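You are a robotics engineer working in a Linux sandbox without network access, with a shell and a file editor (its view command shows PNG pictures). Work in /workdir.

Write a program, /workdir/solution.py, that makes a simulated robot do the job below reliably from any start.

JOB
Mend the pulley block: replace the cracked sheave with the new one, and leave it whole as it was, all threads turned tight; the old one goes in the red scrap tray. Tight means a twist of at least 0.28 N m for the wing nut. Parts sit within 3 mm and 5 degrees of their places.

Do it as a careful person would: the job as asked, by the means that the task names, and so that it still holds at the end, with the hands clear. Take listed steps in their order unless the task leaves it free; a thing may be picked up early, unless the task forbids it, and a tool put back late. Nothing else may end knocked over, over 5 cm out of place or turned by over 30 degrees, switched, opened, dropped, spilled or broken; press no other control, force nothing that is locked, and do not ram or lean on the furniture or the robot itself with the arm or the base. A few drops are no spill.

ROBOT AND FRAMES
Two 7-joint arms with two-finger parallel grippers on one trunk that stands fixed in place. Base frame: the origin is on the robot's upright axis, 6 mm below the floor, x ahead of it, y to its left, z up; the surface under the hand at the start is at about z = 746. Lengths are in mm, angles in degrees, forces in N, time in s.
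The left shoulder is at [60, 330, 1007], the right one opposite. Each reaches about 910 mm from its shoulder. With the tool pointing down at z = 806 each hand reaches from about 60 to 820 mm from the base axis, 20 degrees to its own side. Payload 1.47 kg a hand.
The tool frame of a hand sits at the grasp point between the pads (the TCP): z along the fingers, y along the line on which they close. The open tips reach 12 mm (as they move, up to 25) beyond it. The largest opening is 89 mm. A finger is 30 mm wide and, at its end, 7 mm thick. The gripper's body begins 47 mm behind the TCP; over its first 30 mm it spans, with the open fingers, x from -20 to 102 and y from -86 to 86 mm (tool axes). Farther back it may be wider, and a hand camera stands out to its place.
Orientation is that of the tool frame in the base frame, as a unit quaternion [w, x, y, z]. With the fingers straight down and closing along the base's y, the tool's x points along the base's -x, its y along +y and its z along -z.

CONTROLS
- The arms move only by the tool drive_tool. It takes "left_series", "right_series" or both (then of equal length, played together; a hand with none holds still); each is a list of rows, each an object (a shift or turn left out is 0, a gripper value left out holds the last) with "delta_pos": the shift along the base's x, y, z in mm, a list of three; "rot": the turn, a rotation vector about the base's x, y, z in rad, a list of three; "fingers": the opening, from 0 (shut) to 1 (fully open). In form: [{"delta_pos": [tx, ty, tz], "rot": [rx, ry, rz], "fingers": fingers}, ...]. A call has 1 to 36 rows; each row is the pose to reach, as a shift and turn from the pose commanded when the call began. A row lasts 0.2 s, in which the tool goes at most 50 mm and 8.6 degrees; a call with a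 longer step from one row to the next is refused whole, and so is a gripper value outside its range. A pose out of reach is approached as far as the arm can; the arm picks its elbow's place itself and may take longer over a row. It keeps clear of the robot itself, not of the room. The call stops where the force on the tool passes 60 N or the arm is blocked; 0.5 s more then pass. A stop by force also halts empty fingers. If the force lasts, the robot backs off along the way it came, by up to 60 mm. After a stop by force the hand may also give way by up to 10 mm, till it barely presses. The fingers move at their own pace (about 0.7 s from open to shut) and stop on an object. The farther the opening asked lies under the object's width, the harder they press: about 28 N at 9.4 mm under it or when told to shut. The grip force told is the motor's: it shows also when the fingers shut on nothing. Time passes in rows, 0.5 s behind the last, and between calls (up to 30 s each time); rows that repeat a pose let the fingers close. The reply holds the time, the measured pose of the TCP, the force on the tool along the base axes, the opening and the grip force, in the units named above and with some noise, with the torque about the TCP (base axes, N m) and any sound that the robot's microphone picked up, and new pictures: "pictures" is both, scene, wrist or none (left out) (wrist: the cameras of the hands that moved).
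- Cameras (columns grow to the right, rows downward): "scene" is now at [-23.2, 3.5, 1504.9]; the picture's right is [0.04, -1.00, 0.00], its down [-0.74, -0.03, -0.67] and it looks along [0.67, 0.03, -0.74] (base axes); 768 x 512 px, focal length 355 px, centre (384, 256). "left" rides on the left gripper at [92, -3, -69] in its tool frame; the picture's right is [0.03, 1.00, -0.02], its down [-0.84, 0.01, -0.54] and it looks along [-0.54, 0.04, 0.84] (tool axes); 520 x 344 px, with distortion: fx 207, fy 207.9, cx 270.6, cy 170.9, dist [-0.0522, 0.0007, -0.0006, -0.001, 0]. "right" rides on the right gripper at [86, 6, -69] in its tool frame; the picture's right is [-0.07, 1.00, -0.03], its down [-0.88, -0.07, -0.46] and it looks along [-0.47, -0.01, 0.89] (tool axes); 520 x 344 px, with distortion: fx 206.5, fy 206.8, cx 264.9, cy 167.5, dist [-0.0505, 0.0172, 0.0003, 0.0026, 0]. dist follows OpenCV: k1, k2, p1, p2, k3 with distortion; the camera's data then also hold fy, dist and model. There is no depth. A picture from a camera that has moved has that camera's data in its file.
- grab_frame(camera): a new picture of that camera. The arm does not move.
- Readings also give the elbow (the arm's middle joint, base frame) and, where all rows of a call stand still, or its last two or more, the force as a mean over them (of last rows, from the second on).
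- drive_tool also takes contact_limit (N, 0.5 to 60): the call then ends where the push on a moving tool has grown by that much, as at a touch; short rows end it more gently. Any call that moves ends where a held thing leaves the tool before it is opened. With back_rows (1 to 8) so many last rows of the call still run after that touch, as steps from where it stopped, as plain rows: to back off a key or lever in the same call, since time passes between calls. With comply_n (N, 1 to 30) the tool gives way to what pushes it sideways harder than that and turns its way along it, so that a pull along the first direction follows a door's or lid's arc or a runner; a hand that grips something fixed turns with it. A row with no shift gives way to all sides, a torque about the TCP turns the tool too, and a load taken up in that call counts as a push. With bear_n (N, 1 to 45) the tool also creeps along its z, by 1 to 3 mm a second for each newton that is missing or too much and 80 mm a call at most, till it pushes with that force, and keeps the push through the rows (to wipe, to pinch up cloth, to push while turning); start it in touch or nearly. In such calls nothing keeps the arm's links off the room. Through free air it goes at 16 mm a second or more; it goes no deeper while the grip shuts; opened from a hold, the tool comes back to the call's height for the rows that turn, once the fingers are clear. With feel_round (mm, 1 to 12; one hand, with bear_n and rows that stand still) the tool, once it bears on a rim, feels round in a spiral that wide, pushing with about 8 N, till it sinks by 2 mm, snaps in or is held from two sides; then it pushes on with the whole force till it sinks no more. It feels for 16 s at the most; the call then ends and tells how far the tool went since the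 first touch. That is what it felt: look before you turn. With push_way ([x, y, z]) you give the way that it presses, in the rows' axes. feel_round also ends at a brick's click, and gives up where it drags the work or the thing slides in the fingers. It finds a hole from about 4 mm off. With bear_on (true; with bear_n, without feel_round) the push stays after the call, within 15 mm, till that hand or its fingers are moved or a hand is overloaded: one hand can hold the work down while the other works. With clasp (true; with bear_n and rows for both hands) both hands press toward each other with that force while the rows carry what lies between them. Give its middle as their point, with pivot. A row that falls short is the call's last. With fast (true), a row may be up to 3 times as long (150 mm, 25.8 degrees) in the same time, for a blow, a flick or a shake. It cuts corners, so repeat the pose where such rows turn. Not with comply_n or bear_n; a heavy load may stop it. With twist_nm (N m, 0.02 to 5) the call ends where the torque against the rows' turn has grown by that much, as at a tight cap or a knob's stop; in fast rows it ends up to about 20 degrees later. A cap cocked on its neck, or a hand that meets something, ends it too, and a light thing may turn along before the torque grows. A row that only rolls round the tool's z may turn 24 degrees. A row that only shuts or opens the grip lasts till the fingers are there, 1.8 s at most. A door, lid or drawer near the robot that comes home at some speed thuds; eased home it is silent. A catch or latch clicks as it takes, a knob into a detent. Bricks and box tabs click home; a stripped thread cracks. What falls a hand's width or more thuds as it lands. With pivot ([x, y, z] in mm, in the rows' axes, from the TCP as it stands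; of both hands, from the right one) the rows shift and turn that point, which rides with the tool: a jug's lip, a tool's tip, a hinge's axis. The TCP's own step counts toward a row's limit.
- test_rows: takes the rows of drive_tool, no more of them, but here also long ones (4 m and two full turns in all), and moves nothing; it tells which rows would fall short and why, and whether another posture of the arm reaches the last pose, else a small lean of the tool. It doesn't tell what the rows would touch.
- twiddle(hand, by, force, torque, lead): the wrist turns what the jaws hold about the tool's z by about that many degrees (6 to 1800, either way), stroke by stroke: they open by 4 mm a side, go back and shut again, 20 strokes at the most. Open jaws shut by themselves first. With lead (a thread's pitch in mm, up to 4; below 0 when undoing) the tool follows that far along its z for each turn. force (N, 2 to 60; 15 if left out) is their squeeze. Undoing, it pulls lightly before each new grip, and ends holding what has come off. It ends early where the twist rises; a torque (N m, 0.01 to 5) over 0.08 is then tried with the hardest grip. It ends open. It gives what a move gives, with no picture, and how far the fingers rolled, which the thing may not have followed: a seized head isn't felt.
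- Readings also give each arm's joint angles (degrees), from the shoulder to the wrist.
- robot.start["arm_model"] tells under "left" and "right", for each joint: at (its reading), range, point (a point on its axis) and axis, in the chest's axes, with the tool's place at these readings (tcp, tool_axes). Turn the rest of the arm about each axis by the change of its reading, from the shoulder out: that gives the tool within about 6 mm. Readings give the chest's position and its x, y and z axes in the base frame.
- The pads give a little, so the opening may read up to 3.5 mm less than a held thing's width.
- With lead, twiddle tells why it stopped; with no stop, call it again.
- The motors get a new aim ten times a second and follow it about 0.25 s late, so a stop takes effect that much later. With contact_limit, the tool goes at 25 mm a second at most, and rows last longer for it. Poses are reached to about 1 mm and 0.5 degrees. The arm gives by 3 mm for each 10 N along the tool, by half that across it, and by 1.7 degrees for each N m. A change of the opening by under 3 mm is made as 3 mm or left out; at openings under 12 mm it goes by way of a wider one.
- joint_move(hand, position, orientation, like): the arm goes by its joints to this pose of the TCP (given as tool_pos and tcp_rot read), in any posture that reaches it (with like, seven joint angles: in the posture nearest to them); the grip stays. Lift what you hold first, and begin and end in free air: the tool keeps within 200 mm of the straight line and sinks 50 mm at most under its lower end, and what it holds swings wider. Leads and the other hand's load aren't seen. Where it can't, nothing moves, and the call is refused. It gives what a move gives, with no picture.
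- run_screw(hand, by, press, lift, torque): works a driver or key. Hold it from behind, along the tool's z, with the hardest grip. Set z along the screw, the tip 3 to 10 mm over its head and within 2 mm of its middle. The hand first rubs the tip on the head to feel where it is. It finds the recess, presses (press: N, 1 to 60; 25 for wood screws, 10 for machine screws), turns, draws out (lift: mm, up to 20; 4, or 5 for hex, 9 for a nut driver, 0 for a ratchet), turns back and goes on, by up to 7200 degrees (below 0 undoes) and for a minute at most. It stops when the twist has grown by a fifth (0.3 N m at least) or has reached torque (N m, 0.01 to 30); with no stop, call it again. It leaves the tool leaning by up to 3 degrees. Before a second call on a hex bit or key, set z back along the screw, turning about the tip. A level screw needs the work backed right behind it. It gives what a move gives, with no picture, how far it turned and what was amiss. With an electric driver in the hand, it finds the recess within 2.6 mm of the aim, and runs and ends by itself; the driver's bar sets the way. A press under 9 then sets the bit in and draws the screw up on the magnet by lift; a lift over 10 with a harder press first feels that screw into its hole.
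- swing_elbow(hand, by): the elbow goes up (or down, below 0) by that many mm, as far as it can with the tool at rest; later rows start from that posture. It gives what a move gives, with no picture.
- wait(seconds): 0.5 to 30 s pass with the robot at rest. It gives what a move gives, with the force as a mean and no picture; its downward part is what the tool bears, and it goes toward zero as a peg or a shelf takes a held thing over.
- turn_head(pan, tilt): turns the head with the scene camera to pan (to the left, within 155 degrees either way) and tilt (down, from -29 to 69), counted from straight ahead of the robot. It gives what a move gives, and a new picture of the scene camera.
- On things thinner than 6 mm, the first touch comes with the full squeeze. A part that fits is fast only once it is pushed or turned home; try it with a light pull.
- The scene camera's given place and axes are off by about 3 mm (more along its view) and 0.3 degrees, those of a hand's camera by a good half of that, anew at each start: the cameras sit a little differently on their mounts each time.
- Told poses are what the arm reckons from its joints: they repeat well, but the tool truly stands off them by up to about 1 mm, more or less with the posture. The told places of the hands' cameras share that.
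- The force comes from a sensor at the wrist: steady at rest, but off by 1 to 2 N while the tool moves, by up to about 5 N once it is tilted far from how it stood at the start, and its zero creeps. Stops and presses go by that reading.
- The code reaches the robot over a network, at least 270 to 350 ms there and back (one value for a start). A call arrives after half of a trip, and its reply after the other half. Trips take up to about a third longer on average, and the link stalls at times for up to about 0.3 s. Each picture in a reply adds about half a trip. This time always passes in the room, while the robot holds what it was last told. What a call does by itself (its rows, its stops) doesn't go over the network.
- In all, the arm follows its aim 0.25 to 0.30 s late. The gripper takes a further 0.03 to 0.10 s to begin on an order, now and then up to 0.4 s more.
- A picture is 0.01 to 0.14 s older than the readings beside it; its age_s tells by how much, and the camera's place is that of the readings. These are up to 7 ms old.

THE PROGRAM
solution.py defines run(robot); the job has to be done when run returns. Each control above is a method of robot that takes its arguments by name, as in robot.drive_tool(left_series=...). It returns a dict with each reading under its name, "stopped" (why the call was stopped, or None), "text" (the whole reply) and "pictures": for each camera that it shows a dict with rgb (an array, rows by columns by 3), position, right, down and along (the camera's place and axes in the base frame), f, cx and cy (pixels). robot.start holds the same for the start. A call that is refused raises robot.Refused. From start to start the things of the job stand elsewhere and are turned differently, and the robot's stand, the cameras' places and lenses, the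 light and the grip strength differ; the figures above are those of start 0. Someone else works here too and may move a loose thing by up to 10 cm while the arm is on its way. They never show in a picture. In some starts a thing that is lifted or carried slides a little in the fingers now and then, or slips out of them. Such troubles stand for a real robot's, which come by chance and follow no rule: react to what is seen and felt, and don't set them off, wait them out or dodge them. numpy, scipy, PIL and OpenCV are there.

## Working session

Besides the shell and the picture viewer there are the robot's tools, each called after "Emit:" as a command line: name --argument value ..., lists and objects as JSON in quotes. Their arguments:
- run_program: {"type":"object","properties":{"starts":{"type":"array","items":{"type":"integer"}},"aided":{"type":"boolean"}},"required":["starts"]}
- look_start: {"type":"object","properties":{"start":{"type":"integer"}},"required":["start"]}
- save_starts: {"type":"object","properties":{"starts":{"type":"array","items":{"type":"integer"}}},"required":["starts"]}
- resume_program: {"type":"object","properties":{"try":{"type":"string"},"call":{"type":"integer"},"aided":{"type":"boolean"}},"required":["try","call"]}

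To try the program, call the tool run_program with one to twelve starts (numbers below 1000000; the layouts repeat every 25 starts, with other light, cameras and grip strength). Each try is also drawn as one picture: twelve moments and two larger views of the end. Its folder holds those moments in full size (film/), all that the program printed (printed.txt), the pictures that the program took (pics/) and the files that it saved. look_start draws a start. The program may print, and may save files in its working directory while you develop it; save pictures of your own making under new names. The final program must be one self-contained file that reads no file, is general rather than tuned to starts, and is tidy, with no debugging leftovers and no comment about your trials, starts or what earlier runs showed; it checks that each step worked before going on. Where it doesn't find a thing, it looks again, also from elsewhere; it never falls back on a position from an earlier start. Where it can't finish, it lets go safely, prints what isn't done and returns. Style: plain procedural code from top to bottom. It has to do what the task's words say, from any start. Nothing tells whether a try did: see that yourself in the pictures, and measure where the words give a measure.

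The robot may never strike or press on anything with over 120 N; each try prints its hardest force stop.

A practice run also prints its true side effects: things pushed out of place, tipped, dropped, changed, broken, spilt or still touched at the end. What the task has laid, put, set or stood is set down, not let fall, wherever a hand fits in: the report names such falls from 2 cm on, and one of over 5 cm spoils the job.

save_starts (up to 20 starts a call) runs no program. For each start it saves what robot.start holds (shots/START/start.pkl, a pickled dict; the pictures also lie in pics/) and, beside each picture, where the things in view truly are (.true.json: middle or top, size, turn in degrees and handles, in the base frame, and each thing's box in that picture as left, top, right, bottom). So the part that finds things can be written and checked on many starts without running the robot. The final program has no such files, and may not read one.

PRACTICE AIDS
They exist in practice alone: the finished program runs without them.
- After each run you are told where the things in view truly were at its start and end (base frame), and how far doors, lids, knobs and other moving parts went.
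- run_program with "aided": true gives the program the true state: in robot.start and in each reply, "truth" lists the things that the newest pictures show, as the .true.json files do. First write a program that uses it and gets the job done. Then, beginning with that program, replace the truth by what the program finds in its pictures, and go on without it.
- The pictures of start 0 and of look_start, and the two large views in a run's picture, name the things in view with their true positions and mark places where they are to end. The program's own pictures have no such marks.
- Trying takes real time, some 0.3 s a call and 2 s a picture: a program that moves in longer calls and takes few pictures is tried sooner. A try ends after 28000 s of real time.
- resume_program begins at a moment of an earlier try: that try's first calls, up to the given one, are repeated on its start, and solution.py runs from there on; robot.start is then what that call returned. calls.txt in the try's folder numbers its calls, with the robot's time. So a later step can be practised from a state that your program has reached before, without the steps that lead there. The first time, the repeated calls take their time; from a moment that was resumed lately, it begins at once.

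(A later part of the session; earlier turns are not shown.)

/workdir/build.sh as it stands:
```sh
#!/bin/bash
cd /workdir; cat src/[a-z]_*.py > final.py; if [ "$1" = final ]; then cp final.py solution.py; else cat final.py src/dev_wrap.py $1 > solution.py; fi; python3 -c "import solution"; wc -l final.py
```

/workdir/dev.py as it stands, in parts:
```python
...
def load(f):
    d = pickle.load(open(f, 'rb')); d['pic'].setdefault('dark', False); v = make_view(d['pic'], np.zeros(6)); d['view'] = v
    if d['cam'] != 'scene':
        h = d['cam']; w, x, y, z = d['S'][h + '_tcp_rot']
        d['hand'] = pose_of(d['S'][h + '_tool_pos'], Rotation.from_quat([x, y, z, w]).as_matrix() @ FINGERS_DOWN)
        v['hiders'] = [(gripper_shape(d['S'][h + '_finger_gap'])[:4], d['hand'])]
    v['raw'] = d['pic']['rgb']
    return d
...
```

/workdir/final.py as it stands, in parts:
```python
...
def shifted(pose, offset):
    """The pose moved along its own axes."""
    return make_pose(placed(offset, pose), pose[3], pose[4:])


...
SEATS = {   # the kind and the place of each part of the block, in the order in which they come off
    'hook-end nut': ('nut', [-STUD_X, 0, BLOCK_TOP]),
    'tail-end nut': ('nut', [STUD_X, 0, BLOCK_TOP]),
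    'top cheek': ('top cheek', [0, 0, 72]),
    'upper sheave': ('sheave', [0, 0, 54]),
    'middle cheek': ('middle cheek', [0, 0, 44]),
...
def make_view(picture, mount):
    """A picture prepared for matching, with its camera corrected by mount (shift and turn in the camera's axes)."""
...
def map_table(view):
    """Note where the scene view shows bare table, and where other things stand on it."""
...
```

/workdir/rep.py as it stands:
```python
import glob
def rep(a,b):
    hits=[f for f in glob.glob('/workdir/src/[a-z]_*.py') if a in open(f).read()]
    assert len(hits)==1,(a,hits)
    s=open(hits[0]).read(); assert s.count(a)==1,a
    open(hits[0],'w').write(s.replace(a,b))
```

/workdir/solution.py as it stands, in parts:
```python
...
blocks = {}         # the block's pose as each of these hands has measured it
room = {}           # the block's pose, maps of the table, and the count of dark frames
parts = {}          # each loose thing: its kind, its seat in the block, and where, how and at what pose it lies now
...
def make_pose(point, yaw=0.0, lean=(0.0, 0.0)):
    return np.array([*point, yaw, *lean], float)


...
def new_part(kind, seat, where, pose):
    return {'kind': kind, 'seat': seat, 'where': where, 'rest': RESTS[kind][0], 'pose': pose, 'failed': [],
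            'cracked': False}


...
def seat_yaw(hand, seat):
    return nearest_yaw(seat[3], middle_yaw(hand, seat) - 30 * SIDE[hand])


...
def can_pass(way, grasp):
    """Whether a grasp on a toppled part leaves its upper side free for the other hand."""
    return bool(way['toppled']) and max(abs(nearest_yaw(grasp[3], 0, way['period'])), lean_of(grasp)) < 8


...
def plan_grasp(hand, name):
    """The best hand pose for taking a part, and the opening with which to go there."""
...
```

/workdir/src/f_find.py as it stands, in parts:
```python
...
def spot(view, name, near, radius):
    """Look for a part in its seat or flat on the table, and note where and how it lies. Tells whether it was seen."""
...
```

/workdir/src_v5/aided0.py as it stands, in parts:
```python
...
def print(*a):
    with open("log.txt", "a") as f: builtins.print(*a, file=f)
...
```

View /workdir/runs/036_start420/film.png

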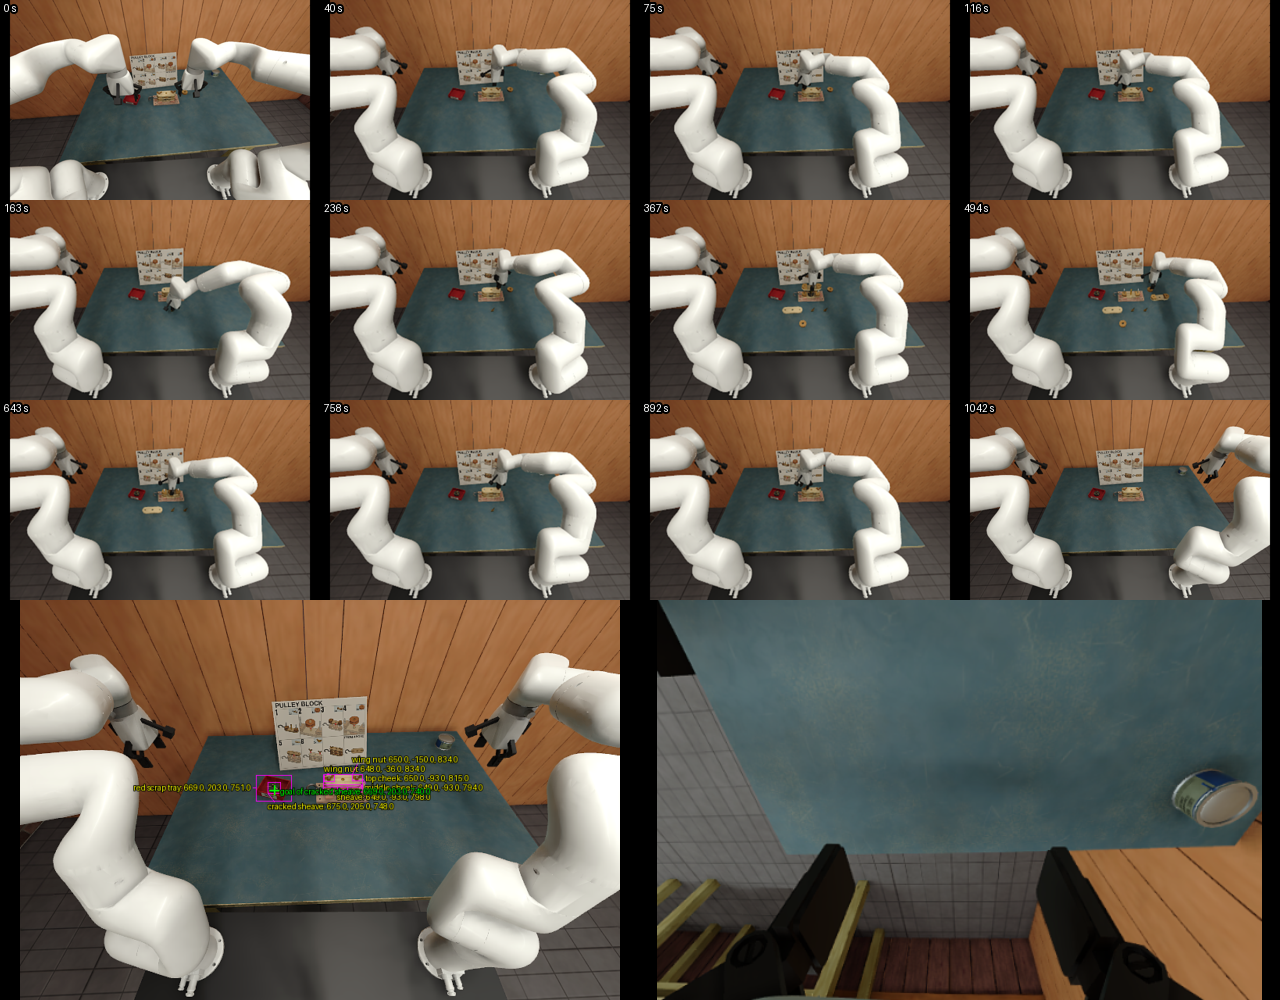

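```bash
cd /workdir && python3 - <<'E'
import cv2,numpy as np
def sheet(run,names,out,cols=3):
    ims=[]
    for n in names:
        im=cv2.imread(f'runs/{run}/pics/{n}.png'); cv2.putText(im,n,(5,18),0,0.6,(0,255,255),2); ims.append(im)
    while len(ims)%cols: ims.append(0*ims[0])
    cv2.imwrite(out,np.vstack([np.hstack(ims[i:i+cols]) for i in range(0,len(ims),cols)]))
sheet('036_start420',['218_right','229_right','231_right','234_right','246_right','258_right'],'mine/c420.png')
sheet('036_start417',['133_right','146_right','254_right','263_right','265_right','267_right','270_right','281_right','405_right'],'mine/c417.png')
E
```

```text
(no output)
```

View /workdir/mine/c420.png

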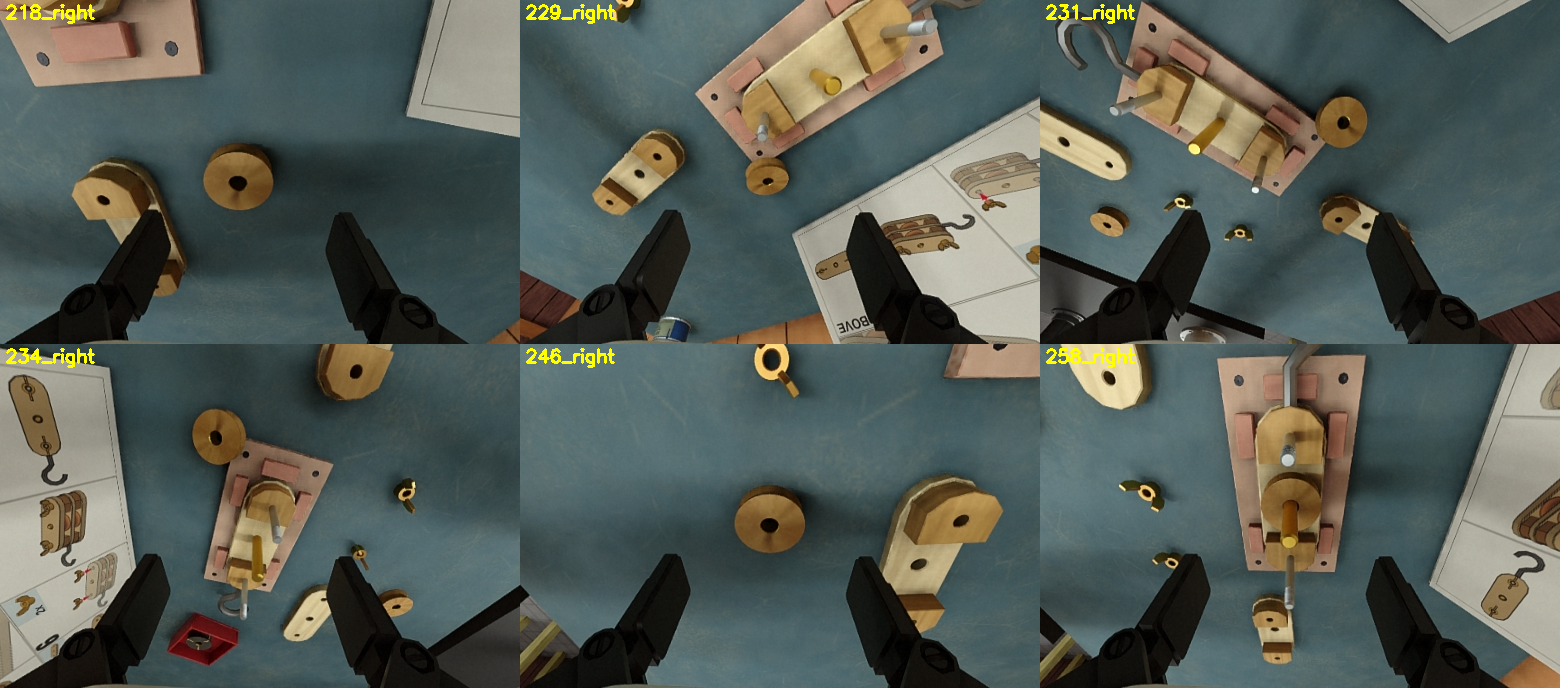

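View /workdir/mine/c417.png

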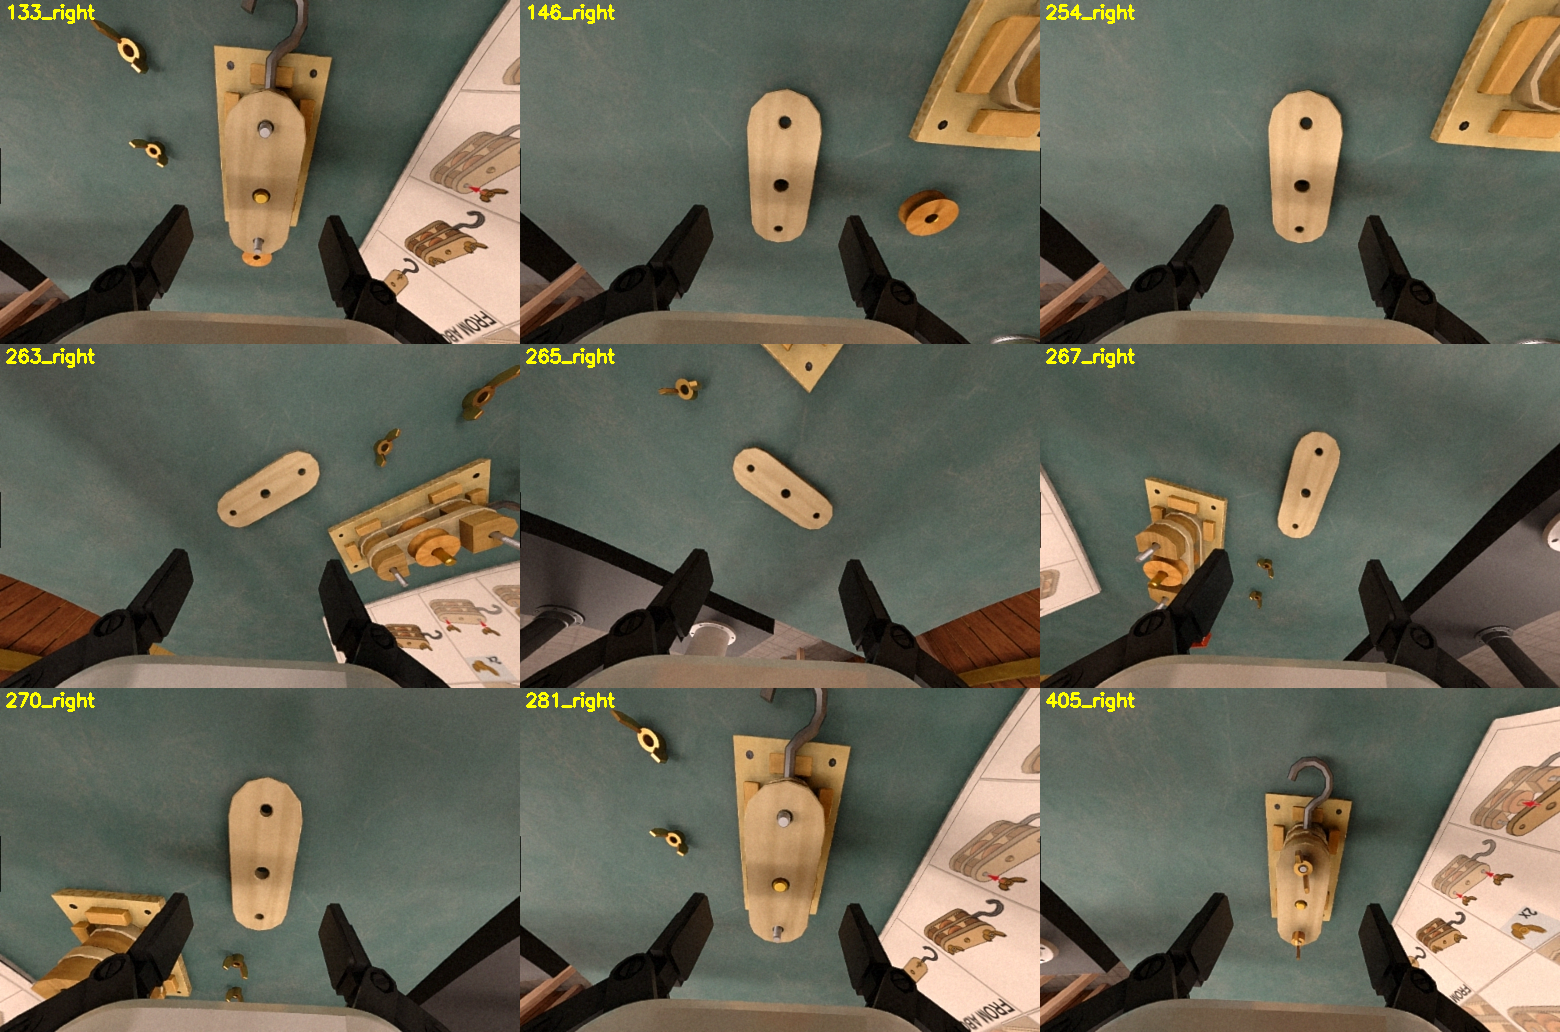

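```bash
cd /workdir && cat rs.py && cat > e4e.py <<'E'
import numpy as np, importlib, sys
m=importlib.import_module(sys.argv[1])
m.room.update(block=m.make_pose([678,-56,749],-89),others=np.zeros((601,601),np.uint8),bare=np.ones((601,601),np.uint8))
m.blocks['right']=m.room['block']
for hand,y in (('right',-200),('left',160)):
  for yaw in (-89,-130,-40,-5,-175):
    m.parts['top cheek']=p=m.new_part('top cheek',[0,0,72],'table',m.make_pose([500,y,749],yaw))
    out=[]
    for k in range(4):
        g,gap=m.plan_grasp(hand,'top cheek'); p['failed'].append(g); out.append(np.round(g-p['pose'])[[0,1,3,4,5]].astype(int).tolist())
    print(hand,yaw,out)
E
python3 e4e.py solution_v5
python3 - <<'E'
from rep import rep
rep("""    usual_yaw = seat_yaw(hand, room['block']) - room['block'][3]
""","""    usual_yaw = seat_yaw(hand, room['block']) - room['block'][3]
    lies_flat = part['where'] == 'table' and not way['toppled']
""")
rep("220 * can_pass(way, grasp) - 100 * end_for_end","220 * can_pass(way, grasp) - (400 if lies_flat else 100) * end_for_end")
E
./build.sh final; awk 'length>120' solution.py; python3 e4e.py solution
```

```text
exec(open('/workdir/dev.py').read())
import time
def restore(f):
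    d=load(f); st=d['state']
    for k,v in (('held',held),('mounts',mounts),('blocks',blocks),('aims',aims),('gaps',gaps)): v.clear(); v.update(st[k])
    room.update(pickle.load(open(os.path.dirname(f)+'/room.pkl','rb'))); readings.update(d['S'])
    parts.clear()
    for n,p in st['parts'].items(): parts[n]=dict(p,rest=RESTS[p['kind']][p['rest']])
    v=make_view(d['pic'],mounts.get(d['cam'],np.zeros(6))); v['raw']=np.clip(d['pic']['rgb'].astype(float)*(4 if d['pic'].get('dark') else 1),0,255).astype(np.uint8); v['camera']=d['cam']
    if d['cam']!='scene': v['hiders']=[(gripper_shape(d['S'][d['cam']+'_finger_gap']),d['hand'])]
    return d,v
import re
def cases(pattern):
    for f in sorted(glob.glob(f'/workdir/runs/{pattern}/log.txt')):
        pics=[]
        for l in open(f):
            if ' PIC ' in l: pics.append(int(l.split()[0]))
            m=re.match(r' +FALLEN (.*) (True|False) ',l)
            if m: yield os.path.dirname(f),pics[-3:],m[1],m[2]=='True'
def truth_of(L,name,near):
    T=[x for d,v in L for x in d['truth'] or [] if 'centre' in x and x['name']=={'upper sheave':'sheave','lower sheave':'cracked sheave'}.get(name,'wing nut' if 'nut' in name else name)]
    if 'nut' in name:
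        o=[p['pose'] for n,p in parts.items() if 'nut' in n and n!=name][0]; T=[x for x in T if np.linalg.norm(x['centre'][:2]-o[:2])>12] or T
    return min(T,key=lambda x:np.linalg.norm(x['centre'][:2]-near[:2])) if T else None
def grid(ims,n):
    ims=ims+[ims[0]*0]*(-len(ims)%n); return np.vstack([np.hstack(ims[i:i+n]) for i in range(0,len(ims),n)])
right -89 [[0, 0, 0, 0, 0], [0, 0, 0, 0, 0], [-1, 32, 0, 0, 0], [1, -32, 0, 0, 0]]
right -130 [[0, 0, 0, 0, 0], [0, 0, 0, 0, 0], [21, 25, 0, 0, 0], [-21, -25, 0, 0, 0]]
right -40 [[0, 0, 0, 0, 0], [0, 0, -180, 0, 0], [0, 0, 0, 0, 0], [-25, 21, 0, 0, 0]]
right -5 [[0, 0, -180, 0, 0], [0, 0, -180, 0, 0], [-32, 3, -180, 0, 0], [32, -3, -180, 0, 0]]
right -175 [[0, 0, 0, 0, 0], [0, 0, 0, 0, 0], [32, 3, 0, 0, 0], [-32, -3, 0, 0, 0]]
left -89 [[0, 0, 180, 0, 0], [0, 0, 180, 0, 0], [-1, 32, 180, 0, 0], [1, -32, 180, 0, 0]]
left -130 [[0, 0, 180, 0, 0], [0, 0, 360, 0, 0], [0, 0, 180, 0, 0], [21, 25, 180, 0, 0]]
left -40 [[0, 0, 180, 0, 0], [0, 0, 180, 0, 0], [-25, 21, 180, 0, 0], [25, -21, 180, 0, 0]]
left -5 [[0, 0, 180, 0, 0], [0, 0, 180, 0, 0], [-32, 3, 180, 0, 0], [32, -3, 180, 0, 0]]
left -175 [[0, 0, 360, 0, 0], [0, 0, 360, 0, 0], [32, 3, 360, 0, 0], [-32, -3, 360, 0, 0]]
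1543 final.py
right -89 [[0, 0, 0, 0, 0], [0, 0, 0, 0, 0], [-1, 32, 0, 0, 0], [1, -32, 0, 0, 0]]
right -130 [[0, 0, 0, 0, 0], [0, 0, 0, 0, 0], [21, 25, 0, 0, 0], [-21, -25, 0, 0, 0]]
right -40 [[0, 0, 0, 0, 0], [0, 0, 0, 0, 0], [-25, 21, 0, 0, 0], [25, -21, 0, 0, 0]]
right -5 [[0, 0, -180, 0, 0], [0, 0, -180, 0, 0], [-32, 3, -180, 0, 0], [32, -3, -180, 0, 0]]
right -175 [[0, 0, 0, 0, 0], [0, 0, 0, 0, 0], [32, 3, 0, 0, 0], [-32, -3, 0, 0, 0]]
left -89 [[0, 0, 180, 0, 0], [0, 0, 180, 0, 0], [-1, 32, 180, 0, 0], [1, -32, 180, 0, 0]]
left -130 [[0, 0, 180, 0, 0], [0, 0, 180, 0, 0], [21, 25, 180, 0, 0], [-21, -25, 180, 0, 0]]
left -40 [[0, 0, 180, 0, 0], [0, 0, 180, 0, 0], [-25, 21, 180, 0, 0], [25, -21, 180, 0, 0]]
left -5 [[0, 0, 180, 0, 0], [0, 0, 180, 0, 0], [-32, 3, 180, 0, 0], [32, -3, 180, 0, 0]]
left -175 [[0, 0, 360, 0, 0], [0, 0, 360, 0, 0], [32, 3, 360, 0, 0], [-32, -3, 360, 0, 0]]
```

```bash
cd /workdir && diff solution.py solution_v5.py; sed -n 222,245p runs/036_start417/calls.txt | tr '\n' ';'; echo; ls runs/036_start417/pics | grep -E "^(254|263)"; cat runs/036_start417/pics/263_right*.json | head -50
```

```text
1071d1070
<     lies_flat = part['where'] == 'table' and not way['toppled']
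1090c1089
<             gain = 120 * is_square(way, grasp) + 220 * can_pass(way, grasp) - (400 if lies_flat else 100) * end_for_end
---
>             gain = 120 * is_square(way, grasp) + 220 * can_pass(way, grasp) - 100 * end_for_end
222 570.4 s grab_frame;223 574.5 s drive_tool;224 574.8 s grab_frame;225 583.6 s drive_tool;226 583.9 s grab_frame;227 586.1 s drive_tool;228 589.0 s drive_tool;229 590.8 s drive_tool;230 592.5 s drive_tool;231 594.8 s drive_tool;232 600.9 s drive_tool;233 604.6 s drive_tool;234 605.9 s drive_tool;235 607.3 s drive_tool;236 608.6 s drive_tool;237 609.0 s grab_frame;238 612.2 s drive_tool;239 612.5 s grab_frame;240 615.1 s drive_tool;241 618.2 s drive_tool;242 619.7 s drive_tool;243 621.4 s drive_tool;244 623.8 s drive_tool;245 627.1 s drive_tool;
254_right.json
254_right.png
263_right.json
263_right.png
{"position": [447.5, -169.4, 983.4], "right": [0.4945, 0.8692, -0.0058], "down": [0.7569, -0.4273, 0.4945], "along": [0.4273, -0.2489, -0.8692], "f": 169.2, "cx": 272.5, "cy": 173.9, "fy": 169.5, "dist": [-0.0523, 0.0218, -0.0005, 0.0011, 0], "model": "radial", "age_s": 0.031}
```

```bash
cd /workdir && sed -n 205,224p runs/036_start417/calls.txt | tr '\n' ';'; echo; cat > e4e2.py <<'E'
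import numpy as np, importlib, sys, json, cv2
m=importlib.import_module(sys.argv[1])
def view(n):
    d=json.load(open(f'runs/036_start417/pics/{n}.json')); d['rgb']=cv2.imread(f'runs/036_start417/pics/{n}.png')[...,::-1]; d['dark']=False
    return dict(m.make_view(d,np.zeros(6)),camera=n.split('_')[1])
m.room.update(block=m.make_pose([678,-56,749],-89)); m.blocks['right']=m.room['block']
for n,(k,s) in m.SEATS.items(): m.parts[n]=m.new_part(k,s,'block',m.shifted(m.room['block'],s))
sc=view('007_scene')
for n,k in (('tray','tray'),('new sheave','sheave')):
    m.parts[n]=m.new_part(k,None,'lost',m.room['block']); m.spot(sc,n,m.MAP_CENTRE,560)
m.map_table(sc); m.parts['new sheave'].update(where='block',pose=m.parts['lower sheave']['pose'])
for n,pic in (('hook-end nut','080_right'),('tail-end nut','131_right'),('top cheek','254_right')):
    v=view(pic); m.parts[n]['where']='table'; at=v['place']+v['axes'][2]*(749-v['place'][2])/v['axes'][2][2]
    print(n,m.spot(v,n,at,60),m.parts[n]['pose'].round(1))
p=m.parts['top cheek']; g,_=m.plan_grasp('right','top cheek'); print('first grasp',g.round(1))
print('after slip',m.spot(view('270_right'),'top cheek',p['pose'],130),p['pose'].round(1))
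print('nothing failed',m.plan_grasp('right','top cheek')[0].round(1))
p['failed'].append(g); print('first counted as failed',m.plan_grasp('right','top cheek')[0].round(1))
E
python3 e4e2.py solution_v5; python3 e4e2.py solution
```

```text
205 539.1 s drive_tool;206 540.4 s drive_tool;207 542.0 s drive_tool;208 543.6 s drive_tool;209 544.0 s grab_frame;210 548.0 s drive_tool;211 548.4 s grab_frame;212 550.5 s drive_tool;213 553.4 s drive_tool;214 555.4 s drive_tool;215 557.1 s drive_tool;216 558.8 s drive_tool;217 560.3 s drive_tool;218 562.9 s drive_tool;219 565.6 s drive_tool;220 566.0 s grab_frame;221 570.1 s drive_tool;222 570.4 s grab_frame;223 574.5 s drive_tool;224 574.8 s grab_frame;
hook-end nut True [538.5 -61.9 749.  -39.7   0.    0. ]
tail-end nut True [538.4  39.1 749.  -48.6   0.    0. ]
top cheek True [ 516.6 -220.5  749.   -88.5    0.     0. ]
first grasp [ 516.6 -220.5  773.2  -88.5    0.     0. ]
after slip True [ 521.  -220.1  749.   -87.6    0.     0. ]
nothing failed [ 521.  -220.1  773.2  -87.6    0.     0. ]
first counted as failed [ 521.  -220.1  773.2 -267.6    0.     0. ]
hook-end nut True [538.5 -61.9 749.  -39.7   0.    0. ]
tail-end nut True [538.4  39.1 749.  -48.6   0.    0. ]
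top cheek True [ 516.6 -220.5  749.   -88.5    0.     0. ]
first grasp [ 516.6 -220.5  773.2  -88.5    0.     0. ]
after slip True [ 521.  -220.1  749.   -87.6    0.     0. ]
nothing failed [ 521.  -220.1  773.2  -87.6    0.     0. ]
first counted as failed [ 521.  -220.1  773.2  -87.6    0.     0. ]
```

```bash
cd /workdir && cmp final.py solution.py && cp solution.py solution_v6.py && rm -rf src_v6 && cp -r src src_v6 && awk 'length>120' solution.py | wc -l
```

```text
0
```

Emit:
run_program --starts '[417]'

```text
start 417: the program ran to its end; ended at 910 s after 337 calls; force stops 0; side effects: none; picture: runs/037_start417/film.png
truly, at the start (base frame, mm): new sheave middle [680.0, -244.0, 757.0], turned 17.0 degrees; middle cheek middle [678.0, -56.0, 807.0], turned -89.0 degrees; sheave middle [678.0, -56.0, 811.0], turned -89.0 degrees; top cheek middle [678.0, -56.0, 828.0], turned -89.0 degrees; wing nut middle [677.0, 1.0, 847.0], turned -89.0 degrees; wing nut middle [680.0, -113.0, 847.0], turned -89.0 degrees; cracked sheave middle [678.0, -56.0, 783.0], turned -89.0 degrees; red scrap tray inside top [700.0, 239.0, 753.0], turned -63.0 degrees; hook cheek middle [677.0, -17.0, 804.0], turned -89.0 degrees; red scrap tray middle [700.0, 239.0, 764.0], turned -63.0 degrees
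truly, at the end (base frame, mm): new sheave middle [678.0, -55.0, 783.0], turned 48.0 degrees; middle cheek middle [678.0, -55.0, 807.0], turned -89.0 degrees; sheave middle [678.0, -55.0, 811.0], turned -87.0 degrees; top cheek middle [678.0, -55.0, 828.0], turned -89.0 degrees; wing nut middle [676.0, 2.0, 847.0], turned -71.0 degrees; wing nut middle [679.0, -112.0, 847.0], turned -85.0 degrees; cracked sheave middle [700.0, 239.0, 761.0], turned -149.0 degrees; red scrap tray inside top [700.0, 239.0, 753.0], turned -63.0 degrees; red scrap tray middle [700.0, 239.0, 764.0], turned -63.0 degrees
The block is mended, its nuts are tight at 0.51 and 0.58 N m, and the cracked sheave is in the scrap tray.
```

Emit:
run_program --starts '[600,602,604,606,608,610,612,614,616,618,620,622]'

```text
start 600: the program ran to its end; ended at 1046 s after 372 calls; force stops 0; side effects: none; picture: runs/038_start600/film.png
truly, at the start (base frame, mm): new sheave middle [571.0, -285.0, 754.0], turned 85.0 degrees; middle cheek middle [664.0, 27.0, 804.0], turned -87.0 degrees; sheave middle [664.0, 27.0, 808.0], turned -87.0 degrees; top cheek middle [664.0, 27.0, 825.0], turned -87.0 degrees; wing nut middle [661.0, 84.0, 844.0], turned -87.0 degrees; wing nut middle [666.0, -30.0, 844.0], turned -87.0 degrees; cracked sheave middle [664.0, 27.0, 780.0], turned -87.0 degrees; red scrap tray inside top [667.0, 396.0, 749.0], turned -97.0 degrees; hook cheek middle [662.0, 65.0, 801.0], turned -87.0 degrees
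truly, at the end (base frame, mm): new sheave middle [663.0, 27.0, 780.0], turned 89.0 degrees; middle cheek middle [664.0, 27.0, 804.0], turned -88.0 degrees; sheave middle [664.0, 27.0, 808.0], turned -86.0 degrees; top cheek middle [664.0, 27.0, 825.0], turned -88.0 degrees; wing nut middle [661.0, 84.0, 844.0], turned -163.0 degrees; wing nut middle [665.0, -30.0, 844.0], turned 100.0 degrees; cracked sheave middle [668.0, 397.0, 758.0], turned -6.0 degrees; red scrap tray inside top [667.0, 396.0, 749.0], turned -97.0 degrees; red scrap tray middle [667.0, 396.0, 761.0], turned -97.0 degrees
middle cheek to the table: it slipped out of the fingers
The block is mended, its nuts are tight at 0.50 and 0.65 N m, and the cracked sheave is in the scrap tray.

start 602: the program ran to its end; ended at 942 s after 346 calls; force stops 0; side effects: none; picture: runs/038_start602/film.png
truly, at the start (base frame, mm): new sheave middle [629.0, -264.0, 757.0], turned 12.0 degrees; middle cheek middle [674.0, -76.0, 807.0], turned -89.0 degrees; sheave middle [674.0, -76.0, 811.0], turned -89.0 degrees; top cheek middle [674.0, -76.0, 828.0], turned -89.0 degrees; wing nut middle [673.0, -19.0, 847.0], turned -89.0 degrees; wing nut middle [674.0, -133.0, 847.0], turned -89.0 degrees; cracked sheave middle [674.0, -76.0, 783.0], turned -89.0 degrees; red scrap tray inside top [633.0, 179.0, 752.0], turned -100.0 degrees; red scrap tray middle [633.0, 179.0, 764.0], turned -100.0 degrees
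truly, at the end (base frame, mm): new sheave middle [674.0, -76.0, 783.0], turned 4.0 degrees; middle cheek middle [674.0, -77.0, 807.0], turned -90.0 degrees; sheave middle [674.0, -77.0, 811.0], turned -92.0 degrees; top cheek middle [674.0, -76.0, 828.0], turned -90.0 degrees; wing nut middle [674.0, -19.0, 847.0], turned 109.0 degrees; wing nut middle [674.0, -133.0, 847.0], turned -87.0 degrees; cracked sheave middle [634.0, 180.0, 761.0], turned -6.0 degrees; red scrap tray inside top [634.0, 179.0, 752.0], turned -100.0 degrees
The block is mended, its nuts are tight at 0.50 and 0.63 N m, and the cracked sheave is in the scrap tray.

start 604: the program ran to its end; ended at 1045 s after 379 calls; force stops 0; side effects: none; picture: runs/038_start604/film.png
truly, at the start (base frame, mm): new sheave middle [546.0, -435.0, 751.0], turned -75.0 degrees; middle cheek middle [634.0, -52.0, 801.0], turned -90.0 degrees; sheave middle [634.0, -52.0, 805.0], turned -90.0 degrees; top cheek middle [634.0, -52.0, 822.0], turned -90.0 degrees; wing nut middle [634.0, 5.0, 841.0], turned -90.0 degrees; wing nut middle [634.0, -109.0, 841.0], turned -90.0 degrees; cracked sheave middle [634.0, -52.0, 777.0], turned -90.0 degrees; red scrap tray inside top [736.0, 248.0, 747.0], turned -134.0 degrees; hook cheek middle [634.0, -14.0, 798.0], turned -90.0 degrees; red scrap tray middle [736.0, 248.0, 758.0], turned -134.0 degrees
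truly, at the end (base frame, mm): new sheave middle [634.0, -52.0, 777.0], turned -77.0 degrees; middle cheek middle [634.0, -51.0, 801.0], turned -91.0 degrees; sheave middle [634.0, -51.0, 805.0], turned -93.0 degrees; top cheek middle [634.0, -51.0, 822.0], turned -92.0 degrees; wing nut middle [635.0, 6.0, 841.0], turned -171.0 degrees; wing nut middle [633.0, -108.0, 841.0], turned 99.0 degrees; cracked sheave middle [739.0, 251.0, 755.0], turned 11.0 degrees; red scrap tray inside top [736.0, 248.0, 747.0], turned -134.0 degrees; red scrap tray middle [736.0, 248.0, 758.0], turned -134.0 degrees
lower sheave to the tray: it slipped out of the fingers
middle cheek to the block: it slipped out of the fingers
The block is mended, its nuts are tight at 0.50 and 0.59 N m, and the cracked sheave is in the scrap tray.

start 606: the program ran to its end; ended at 908 s after 340 calls; force stops 0; side effects: none; picture: runs/038_start606/film.png
truly, at the start (base frame, mm): new sheave middle [707.0, -281.0, 742.0], turned -81.0 degrees; middle cheek middle [711.0, -89.0, 792.0], turned -98.0 degrees; sheave middle [711.0, -89.0, 796.0], turned -98.0 degrees; top cheek middle [711.0, -89.0, 813.0], turned -98.0 degrees; wing nut middle [719.0, -33.0, 832.0], turned -98.0 degrees; wing nut middle [704.0, -146.0, 832.0], turned -98.0 degrees; cracked sheave middle [711.0, -89.0, 768.0], turned -98.0 degrees; red scrap tray inside top [716.0, 218.0, 738.0], turned -87.0 degrees; hook cheek middle [716.0, -51.0, 789.0], turned -98.0 degrees
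truly, at the end (base frame, mm): new sheave middle [711.0, -90.0, 768.0], turned -140.0 degrees; middle cheek middle [711.0, -89.0, 792.0], turned -99.0 degrees; sheave middle [711.0, -89.0, 796.0], turned -106.0 degrees; top cheek middle [711.0, -89.0, 813.0], turned -99.0 degrees; wing nut middle [719.0, -33.0, 832.0], turned 100.0 degrees; wing nut middle [703.0, -146.0, 832.0], turned 91.0 degrees; cracked sheave middle [715.0, 218.0, 746.0], turned 1.0 degrees; red scrap tray inside top [716.0, 218.0, 738.0], turned -87.0 degrees; red scrap tray middle [716.0, 218.0, 749.0], turned -87.0 degrees
The block is mended, its nuts are tight at 0.58 and 0.60 N m, and the cracked sheave is in the scrap tray.

start 608: the program ran to its end; ended at 1065 s after 382 calls; force stops 0; side effects: none; picture: runs/038_start608/film.png
truly, at the start (base frame, mm): new sheave middle [759.0, -238.0, 744.0], turned 20.0 degrees; middle cheek middle [690.0, -109.0, 794.0], turned -94.0 degrees; sheave middle [690.0, -109.0, 798.0], turned -94.0 degrees; top cheek middle [690.0, -109.0, 815.0], turned -94.0 degrees; wing nut middle [694.0, -52.0, 834.0], turned -94.0 degrees; wing nut middle [685.0, -165.0, 834.0], turned -94.0 degrees; cracked sheave middle [690.0, -109.0, 770.0], turned -94.0 degrees; red scrap tray inside top [767.0, 153.0, 740.0], turned -104.0 degrees; hook cheek middle [693.0, -70.0, 791.0], turned -94.0 degrees
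truly, at the end (base frame, mm): new sheave middle [690.0, -109.0, 770.0], turned 135.0 degrees; middle cheek middle [690.0, -109.0, 794.0], turned -95.0 degrees; sheave middle [689.0, -109.0, 798.0], turned -94.0 degrees; top cheek middle [690.0, -109.0, 815.0], turned -94.0 degrees; wing nut middle [694.0, -52.0, 834.0], turned 100.0 degrees; wing nut middle [684.0, -166.0, 834.0], turned 91.0 degrees; cracked sheave middle [766.0, 154.0, 748.0], turned -99.0 degrees; red scrap tray inside top [767.0, 153.0, 740.0], turned -104.0 degrees
middle cheek to the table: it slipped out of the fingers
upper sheave to the block: it slipped out of the fingers
The block is mended, its nuts are tight at 0.54 and 0.60 N m, and the cracked sheave is in the scrap tray.

start 610: the program ran to its end; ended at 1023 s after 373 calls; force stops 0; side effects: none; picture: runs/038_start610/film.png
truly, at the start (base frame, mm): new sheave middle [540.0, -217.0, 757.0], turned -83.0 degrees; middle cheek middle [688.0, -182.0, 807.0], turned -92.0 degrees; sheave middle [688.0, -182.0, 811.0], turned -92.0 degrees; top cheek middle [688.0, -182.0, 828.0], turned -92.0 degrees; wing nut middle [690.0, -125.0, 847.0], turned -92.0 degrees; wing nut middle [685.0, -239.0, 847.0], turned -92.0 degrees; cracked sheave middle [688.0, -182.0, 783.0], turned -92.0 degrees; red scrap tray inside top [654.0, 126.0, 753.0], turned -79.0 degrees; red scrap tray middle [654.0, 126.0, 764.0], turned -79.0 degrees
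truly, at the end (base frame, mm): new sheave middle [688.0, -182.0, 783.0], turned -87.0 degrees; middle cheek middle [687.0, -183.0, 807.0], turned -93.0 degrees; sheave middle [688.0, -183.0, 811.0], turned -95.0 degrees; top cheek middle [688.0, -183.0, 828.0], turned -93.0 degrees; wing nut middle [691.0, -126.0, 847.0], turned 100.0 degrees; wing nut middle [685.0, -240.0, 847.0], turned -91.0 degrees; cracked sheave middle [656.0, 125.0, 761.0], turned -163.0 degrees; red scrap tray inside top [654.0, 126.0, 753.0], turned -79.0 degrees
tail-end nut to the block: it slipped out of the fingers
tail-end nut to the block: it slipped out of the fingers
The block is mended, its nuts are tight at 0.51 and 0.54 N m, and the cracked sheave is in the scrap tray.

start 612: the program ran to its end; ended at 1011 s after 356 calls; force stops 0; side effects: none; picture: runs/038_start612/film.png
truly, at the start (base frame, mm): new sheave middle [641.0, -318.0, 757.0], turned 176.0 degrees; middle cheek middle [681.0, 26.0, 807.0], turned -86.0 degrees; sheave middle [681.0, 26.0, 811.0], turned -86.0 degrees; top cheek middle [681.0, 26.0, 828.0], turned -86.0 degrees; wing nut middle [677.0, 83.0, 847.0], turned -86.0 degrees; wing nut middle [685.0, -31.0, 847.0], turned -86.0 degrees; cracked sheave middle [681.0, 26.0, 783.0], turned -86.0 degrees; red scrap tray inside top [858.0, 265.0, 753.0], turned -105.0 degrees; hook cheek middle [678.0, 64.0, 804.0], turned -86.0 degrees
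truly, at the end (base frame, mm): new sheave middle [681.0, 26.0, 783.0], turned 180.0 degrees; middle cheek middle [681.0, 25.0, 807.0], turned -87.0 degrees; sheave middle [681.0, 26.0, 811.0], turned -84.0 degrees; top cheek middle [681.0, 26.0, 828.0], turned -87.0 degrees; wing nut middle [678.0, 83.0, 847.0], turned -171.0 degrees; wing nut middle [684.0, -31.0, 847.0], turned 103.0 degrees; cracked sheave middle [861.0, 272.0, 761.0], turned -7.0 degrees; red scrap tray inside top [858.0, 265.0, 753.0], turned -105.0 degrees
The block is mended, its nuts are tight at 0.61 and 0.56 N m, and the cracked sheave is in the scrap tray.

start 614: the program ran to its end; ended at 987 s after 356 calls; force stops 0; side effects: none; picture: runs/038_start614/film.png
truly, at the start (base frame, mm): new sheave middle [598.0, -283.0, 756.0], turned -143.0 degrees; middle cheek middle [666.0, -11.0, 806.0], turned -88.0 degrees; sheave middle [666.0, -11.0, 810.0], turned -88.0 degrees; top cheek middle [666.0, -11.0, 827.0], turned -88.0 degrees; wing nut middle [664.0, 46.0, 846.0], turned -88.0 degrees; wing nut middle [668.0, -68.0, 846.0], turned -88.0 degrees; cracked sheave middle [666.0, -11.0, 782.0], turned -88.0 degrees; red scrap tray inside top [779.0, 293.0, 752.0], turned -82.0 degrees; hook cheek middle [665.0, 27.0, 803.0], turned -88.0 degrees
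truly, at the end (base frame, mm): new sheave middle [666.0, -10.0, 782.0], turned -142.0 degrees; middle cheek middle [666.0, -10.0, 806.0], turned -89.0 degrees; sheave middle [666.0, -11.0, 810.0], turned -87.0 degrees; top cheek middle [666.0, -10.0, 827.0], turned -89.0 degrees; wing nut middle [665.0, 46.0, 846.0], turned -176.0 degrees; wing nut middle [667.0, -68.0, 846.0], turned 103.0 degrees; cracked sheave middle [780.0, 294.0, 760.0], turned 6.0 degrees; red scrap tray inside top [779.0, 293.0, 752.0], turned -82.0 degrees; red scrap tray middle [779.0, 293.0, 763.0], turned -82.0 degrees
The block is mended, its nuts are tight at 0.58 and 0.51 N m, and the cracked sheave is in the scrap tray.

start 616: the program ran to its end; ended at 990 s after 367 calls; force stops 0; side effects: none; picture: runs/038_start616/film.png
truly, at the start (base frame, mm): new sheave middle [568.0, -270.0, 747.0], turned 105.0 degrees; middle cheek middle [718.0, -184.0, 797.0], turned -104.0 degrees; sheave middle [718.0, -184.0, 801.0], turned -104.0 degrees; top cheek middle [718.0, -184.0, 818.0], turned -104.0 degrees; wing nut middle [732.0, -128.0, 837.0], turned -104.0 degrees; wing nut middle [704.0, -239.0, 837.0], turned -104.0 degrees; cracked sheave middle [718.0, -184.0, 773.0], turned -104.0 degrees; red scrap tray inside top [756.0, 113.0, 743.0], turned -119.0 degrees
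truly, at the end (base frame, mm): new sheave middle [718.0, -183.0, 773.0], turned 90.0 degrees; middle cheek middle [718.0, -184.0, 797.0], turned -105.0 degrees; sheave middle [718.0, -184.0, 801.0], turned -119.0 degrees; top cheek middle [718.0, -183.0, 818.0], turned -105.0 degrees; wing nut middle [732.0, -129.0, 837.0], turned 90.0 degrees; wing nut middle [704.0, -239.0, 837.0], turned -96.0 degrees; cracked sheave middle [756.0, 113.0, 751.0], turned -47.0 degrees; red scrap tray inside top [756.0, 113.0, 743.0], turned -119.0 degrees
lower sheave to the tray: the fingers did not close on it
top cheek to the block: it slipped out of the fingers
The block is mended, its nuts are tight at 0.61 and 0.59 N m, and the cracked sheave is in the scrap tray.

start 618: the program ran to its end; ended at 1694 s after 1737 calls; force stops 0; side effects: none; picture: runs/038_start618/film.png
truly, at the start (base frame, mm): new sheave middle [544.0, -174.0, 745.0], turned -89.0 degrees; middle cheek middle [721.0, -166.0, 795.0], turned -83.0 degrees; sheave middle [721.0, -166.0, 799.0], turned -83.0 degrees; top cheek middle [721.0, -166.0, 816.0], turned -83.0 degrees; wing nut middle [715.0, -109.0, 835.0], turned -83.0 degrees; wing nut middle [728.0, -222.0, 835.0], turned -83.0 degrees; cracked sheave middle [721.0, -166.0, 771.0], turned -83.0 degrees; red scrap tray inside top [619.0, 140.0, 741.0], turned -91.0 degrees; hook cheek middle [717.0, -128.0, 792.0], turned -83.0 degrees; red scrap tray middle [619.0, 140.0, 752.0], turned -91.0 degrees
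truly, at the end (base frame, mm): new sheave middle [721.0, -166.0, 771.0], turned -85.0 degrees; middle cheek middle [721.0, -167.0, 795.0], turned -84.0 degrees; sheave middle [721.0, -167.0, 799.0], turned -79.0 degrees; top cheek middle [721.0, -167.0, 816.0], turned -85.0 degrees; wing nut middle [715.0, -110.0, 835.0], turned 95.0 degrees; wing nut middle [727.0, -223.0, 835.0], turned 91.0 degrees; cracked sheave middle [620.0, 143.0, 749.0], turned 5.0 degrees; red scrap tray inside top [619.0, 140.0, 741.0], turned -91.0 degrees
The block is mended, its nuts are tight at 0.59 and 0.53 N m, and the cracked sheave is in the scrap tray.

start 620: the program ran to its end; ended at 930 s after 346 calls; force stops 0; side effects: none; picture: runs/038_start620/film.png
truly, at the start (base frame, mm): new sheave middle [727.0, -275.0, 744.0], turned -175.0 degrees; middle cheek middle [649.0, -93.0, 794.0], turned -88.0 degrees; sheave middle [649.0, -93.0, 798.0], turned -88.0 degrees; top cheek middle [649.0, -93.0, 815.0], turned -88.0 degrees; wing nut middle [648.0, -36.0, 834.0], turned -88.0 degrees; wing nut middle [651.0, -150.0, 834.0], turned -88.0 degrees; cracked sheave middle [649.0, -93.0, 770.0], turned -88.0 degrees; red scrap tray inside top [669.0, 203.0, 740.0], turned -107.0 degrees; hook cheek middle [648.0, -54.0, 791.0], turned -88.0 degrees; red scrap tray middle [669.0, 203.0, 751.0], turned -107.0 degrees
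truly, at the end (base frame, mm): new sheave middle [649.0, -93.0, 770.0], turned -174.0 degrees; middle cheek middle [650.0, -93.0, 794.0], turned -89.0 degrees; sheave middle [649.0, -93.0, 798.0], turned -87.0 degrees; top cheek middle [649.0, -93.0, 815.0], turned -88.0 degrees; wing nut middle [648.0, -36.0, 834.0], turned 107.0 degrees; wing nut middle [650.0, -150.0, 834.0], turned 99.0 degrees; cracked sheave middle [673.0, 202.0, 748.0], turned -34.0 degrees; red scrap tray inside top [669.0, 203.0, 740.0], turned -107.0 degrees; red scrap tray middle [669.0, 203.0, 751.0], turned -107.0 degrees
The block is mended, its nuts are tight at 0.54 and 0.52 N m, and the cracked sheave is in the scrap tray.

start 622: the program ran to its end; ended at 901 s after 325 calls; force stops 0; side effects: none; picture: runs/038_start622/film.png
truly, at the start (base frame, mm): new sheave middle [551.0, -121.0, 744.0], turned 102.0 degrees; middle cheek middle [635.0, 67.0, 794.0], turned -90.0 degrees; sheave middle [635.0, 67.0, 798.0], turned -90.0 degrees; top cheek middle [635.0, 67.0, 815.0], turned -90.0 degrees; wing nut middle [635.0, 124.0, 834.0], turned -90.0 degrees; wing nut middle [635.0, 10.0, 834.0], turned -90.0 degrees; cracked sheave middle [635.0, 67.0, 770.0], turned -90.0 degrees; red scrap tray inside top [840.0, 287.0, 740.0], turned -100.0 degrees
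truly, at the end (base frame, mm): new sheave middle [635.0, 67.0, 770.0], turned 102.0 degrees; middle cheek middle [635.0, 67.0, 794.0], turned -91.0 degrees; sheave middle [634.0, 67.0, 798.0], turned -91.0 degrees; top cheek middle [636.0, 67.0, 815.0], turned -91.0 degrees; wing nut middle [636.0, 124.0, 834.0], turned -163.0 degrees; wing nut middle [634.0, 10.0, 834.0], turned -178.0 degrees; cracked sheave middle [834.0, 293.0, 748.0], turned -5.0 degrees; red scrap tray inside top [840.0, 287.0, 740.0], turned -100.0 degrees
The block is mended, its nuts are tight at 0.52 and 0.69 N m, and the cracked sheave is in the scrap tray.
```

```bash
cd /workdir && cmp solution.py runs/038_start622/solution.py && echo same; grep -nE "open\(|pickle|truth|_log|imwrite" solution.py; grep -c slipped runs/038_*/printed.txt runs/037_*/printed.txt; python3 - <<'E'
import cv2,glob,numpy as np
fs=sorted(glob.glob('runs/038_start616/pics/*.png'))
names=[f.split('/')[-1] for f in fs]; print(names)
i=[k for k,n in enumerate(names) if 'left' in n and not n.startswith('000')][0]
pick=fs[i:i+5]+['runs/038_start618/pics/000_scene.png']
ims=[]
for f in pick:
    im=cv2.resize(cv2.imread(f),(520,344)); cv2.putText(im,f.split('start')[1].replace('/pics/',' '),(5,18),0,0.6,(0,255,255),2); ims.append(im)
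cv2.imwrite('mine/c616.png',np.vstack([np.hstack(ims[:3]),np.hstack(ims[3:])]))
E
```

```text
same
runs/038_start600/printed.txt:1
runs/038_start602/printed.txt:0
runs/038_start604/printed.txt:2
runs/038_start606/printed.txt:0
runs/038_start608/printed.txt:2
runs/038_start610/printed.txt:2
runs/038_start612/printed.txt:0
runs/038_start614/printed.txt:0
runs/038_start616/printed.txt:1
runs/038_start618/printed.txt:0
runs/038_start620/printed.txt:0
runs/038_start622/printed.txt:0
runs/037_start417/printed.txt:0
['000_left.png', '000_right.png', '000_scene.png', '005_scene.png', '006_scene.png', '009_right.png', '011_right.png', '013_right.png', '022_right.png', '079_right.png', '082_right.png', '130_right.png', '132_right.png', '145_right.png', '147_right.png', '148_right.png', '150_right.png', '162_right.png', '165_right.png', '177_right.png', '179_right.png', '194_left.png', '202_left.png', '204_left.png', '211_left.png', '218_left.png', '221_right.png', '223_right.png', '235_right.png', '238_right.png', '250_right.png', '252_right.png', '264_right.png', '266_right.png', '275_right.png', '277_right.png', '280_right.png', '282_right.png', '294_right.png', '296_right.png', '355_right.png', '357_right.png', '418_right.png']
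```

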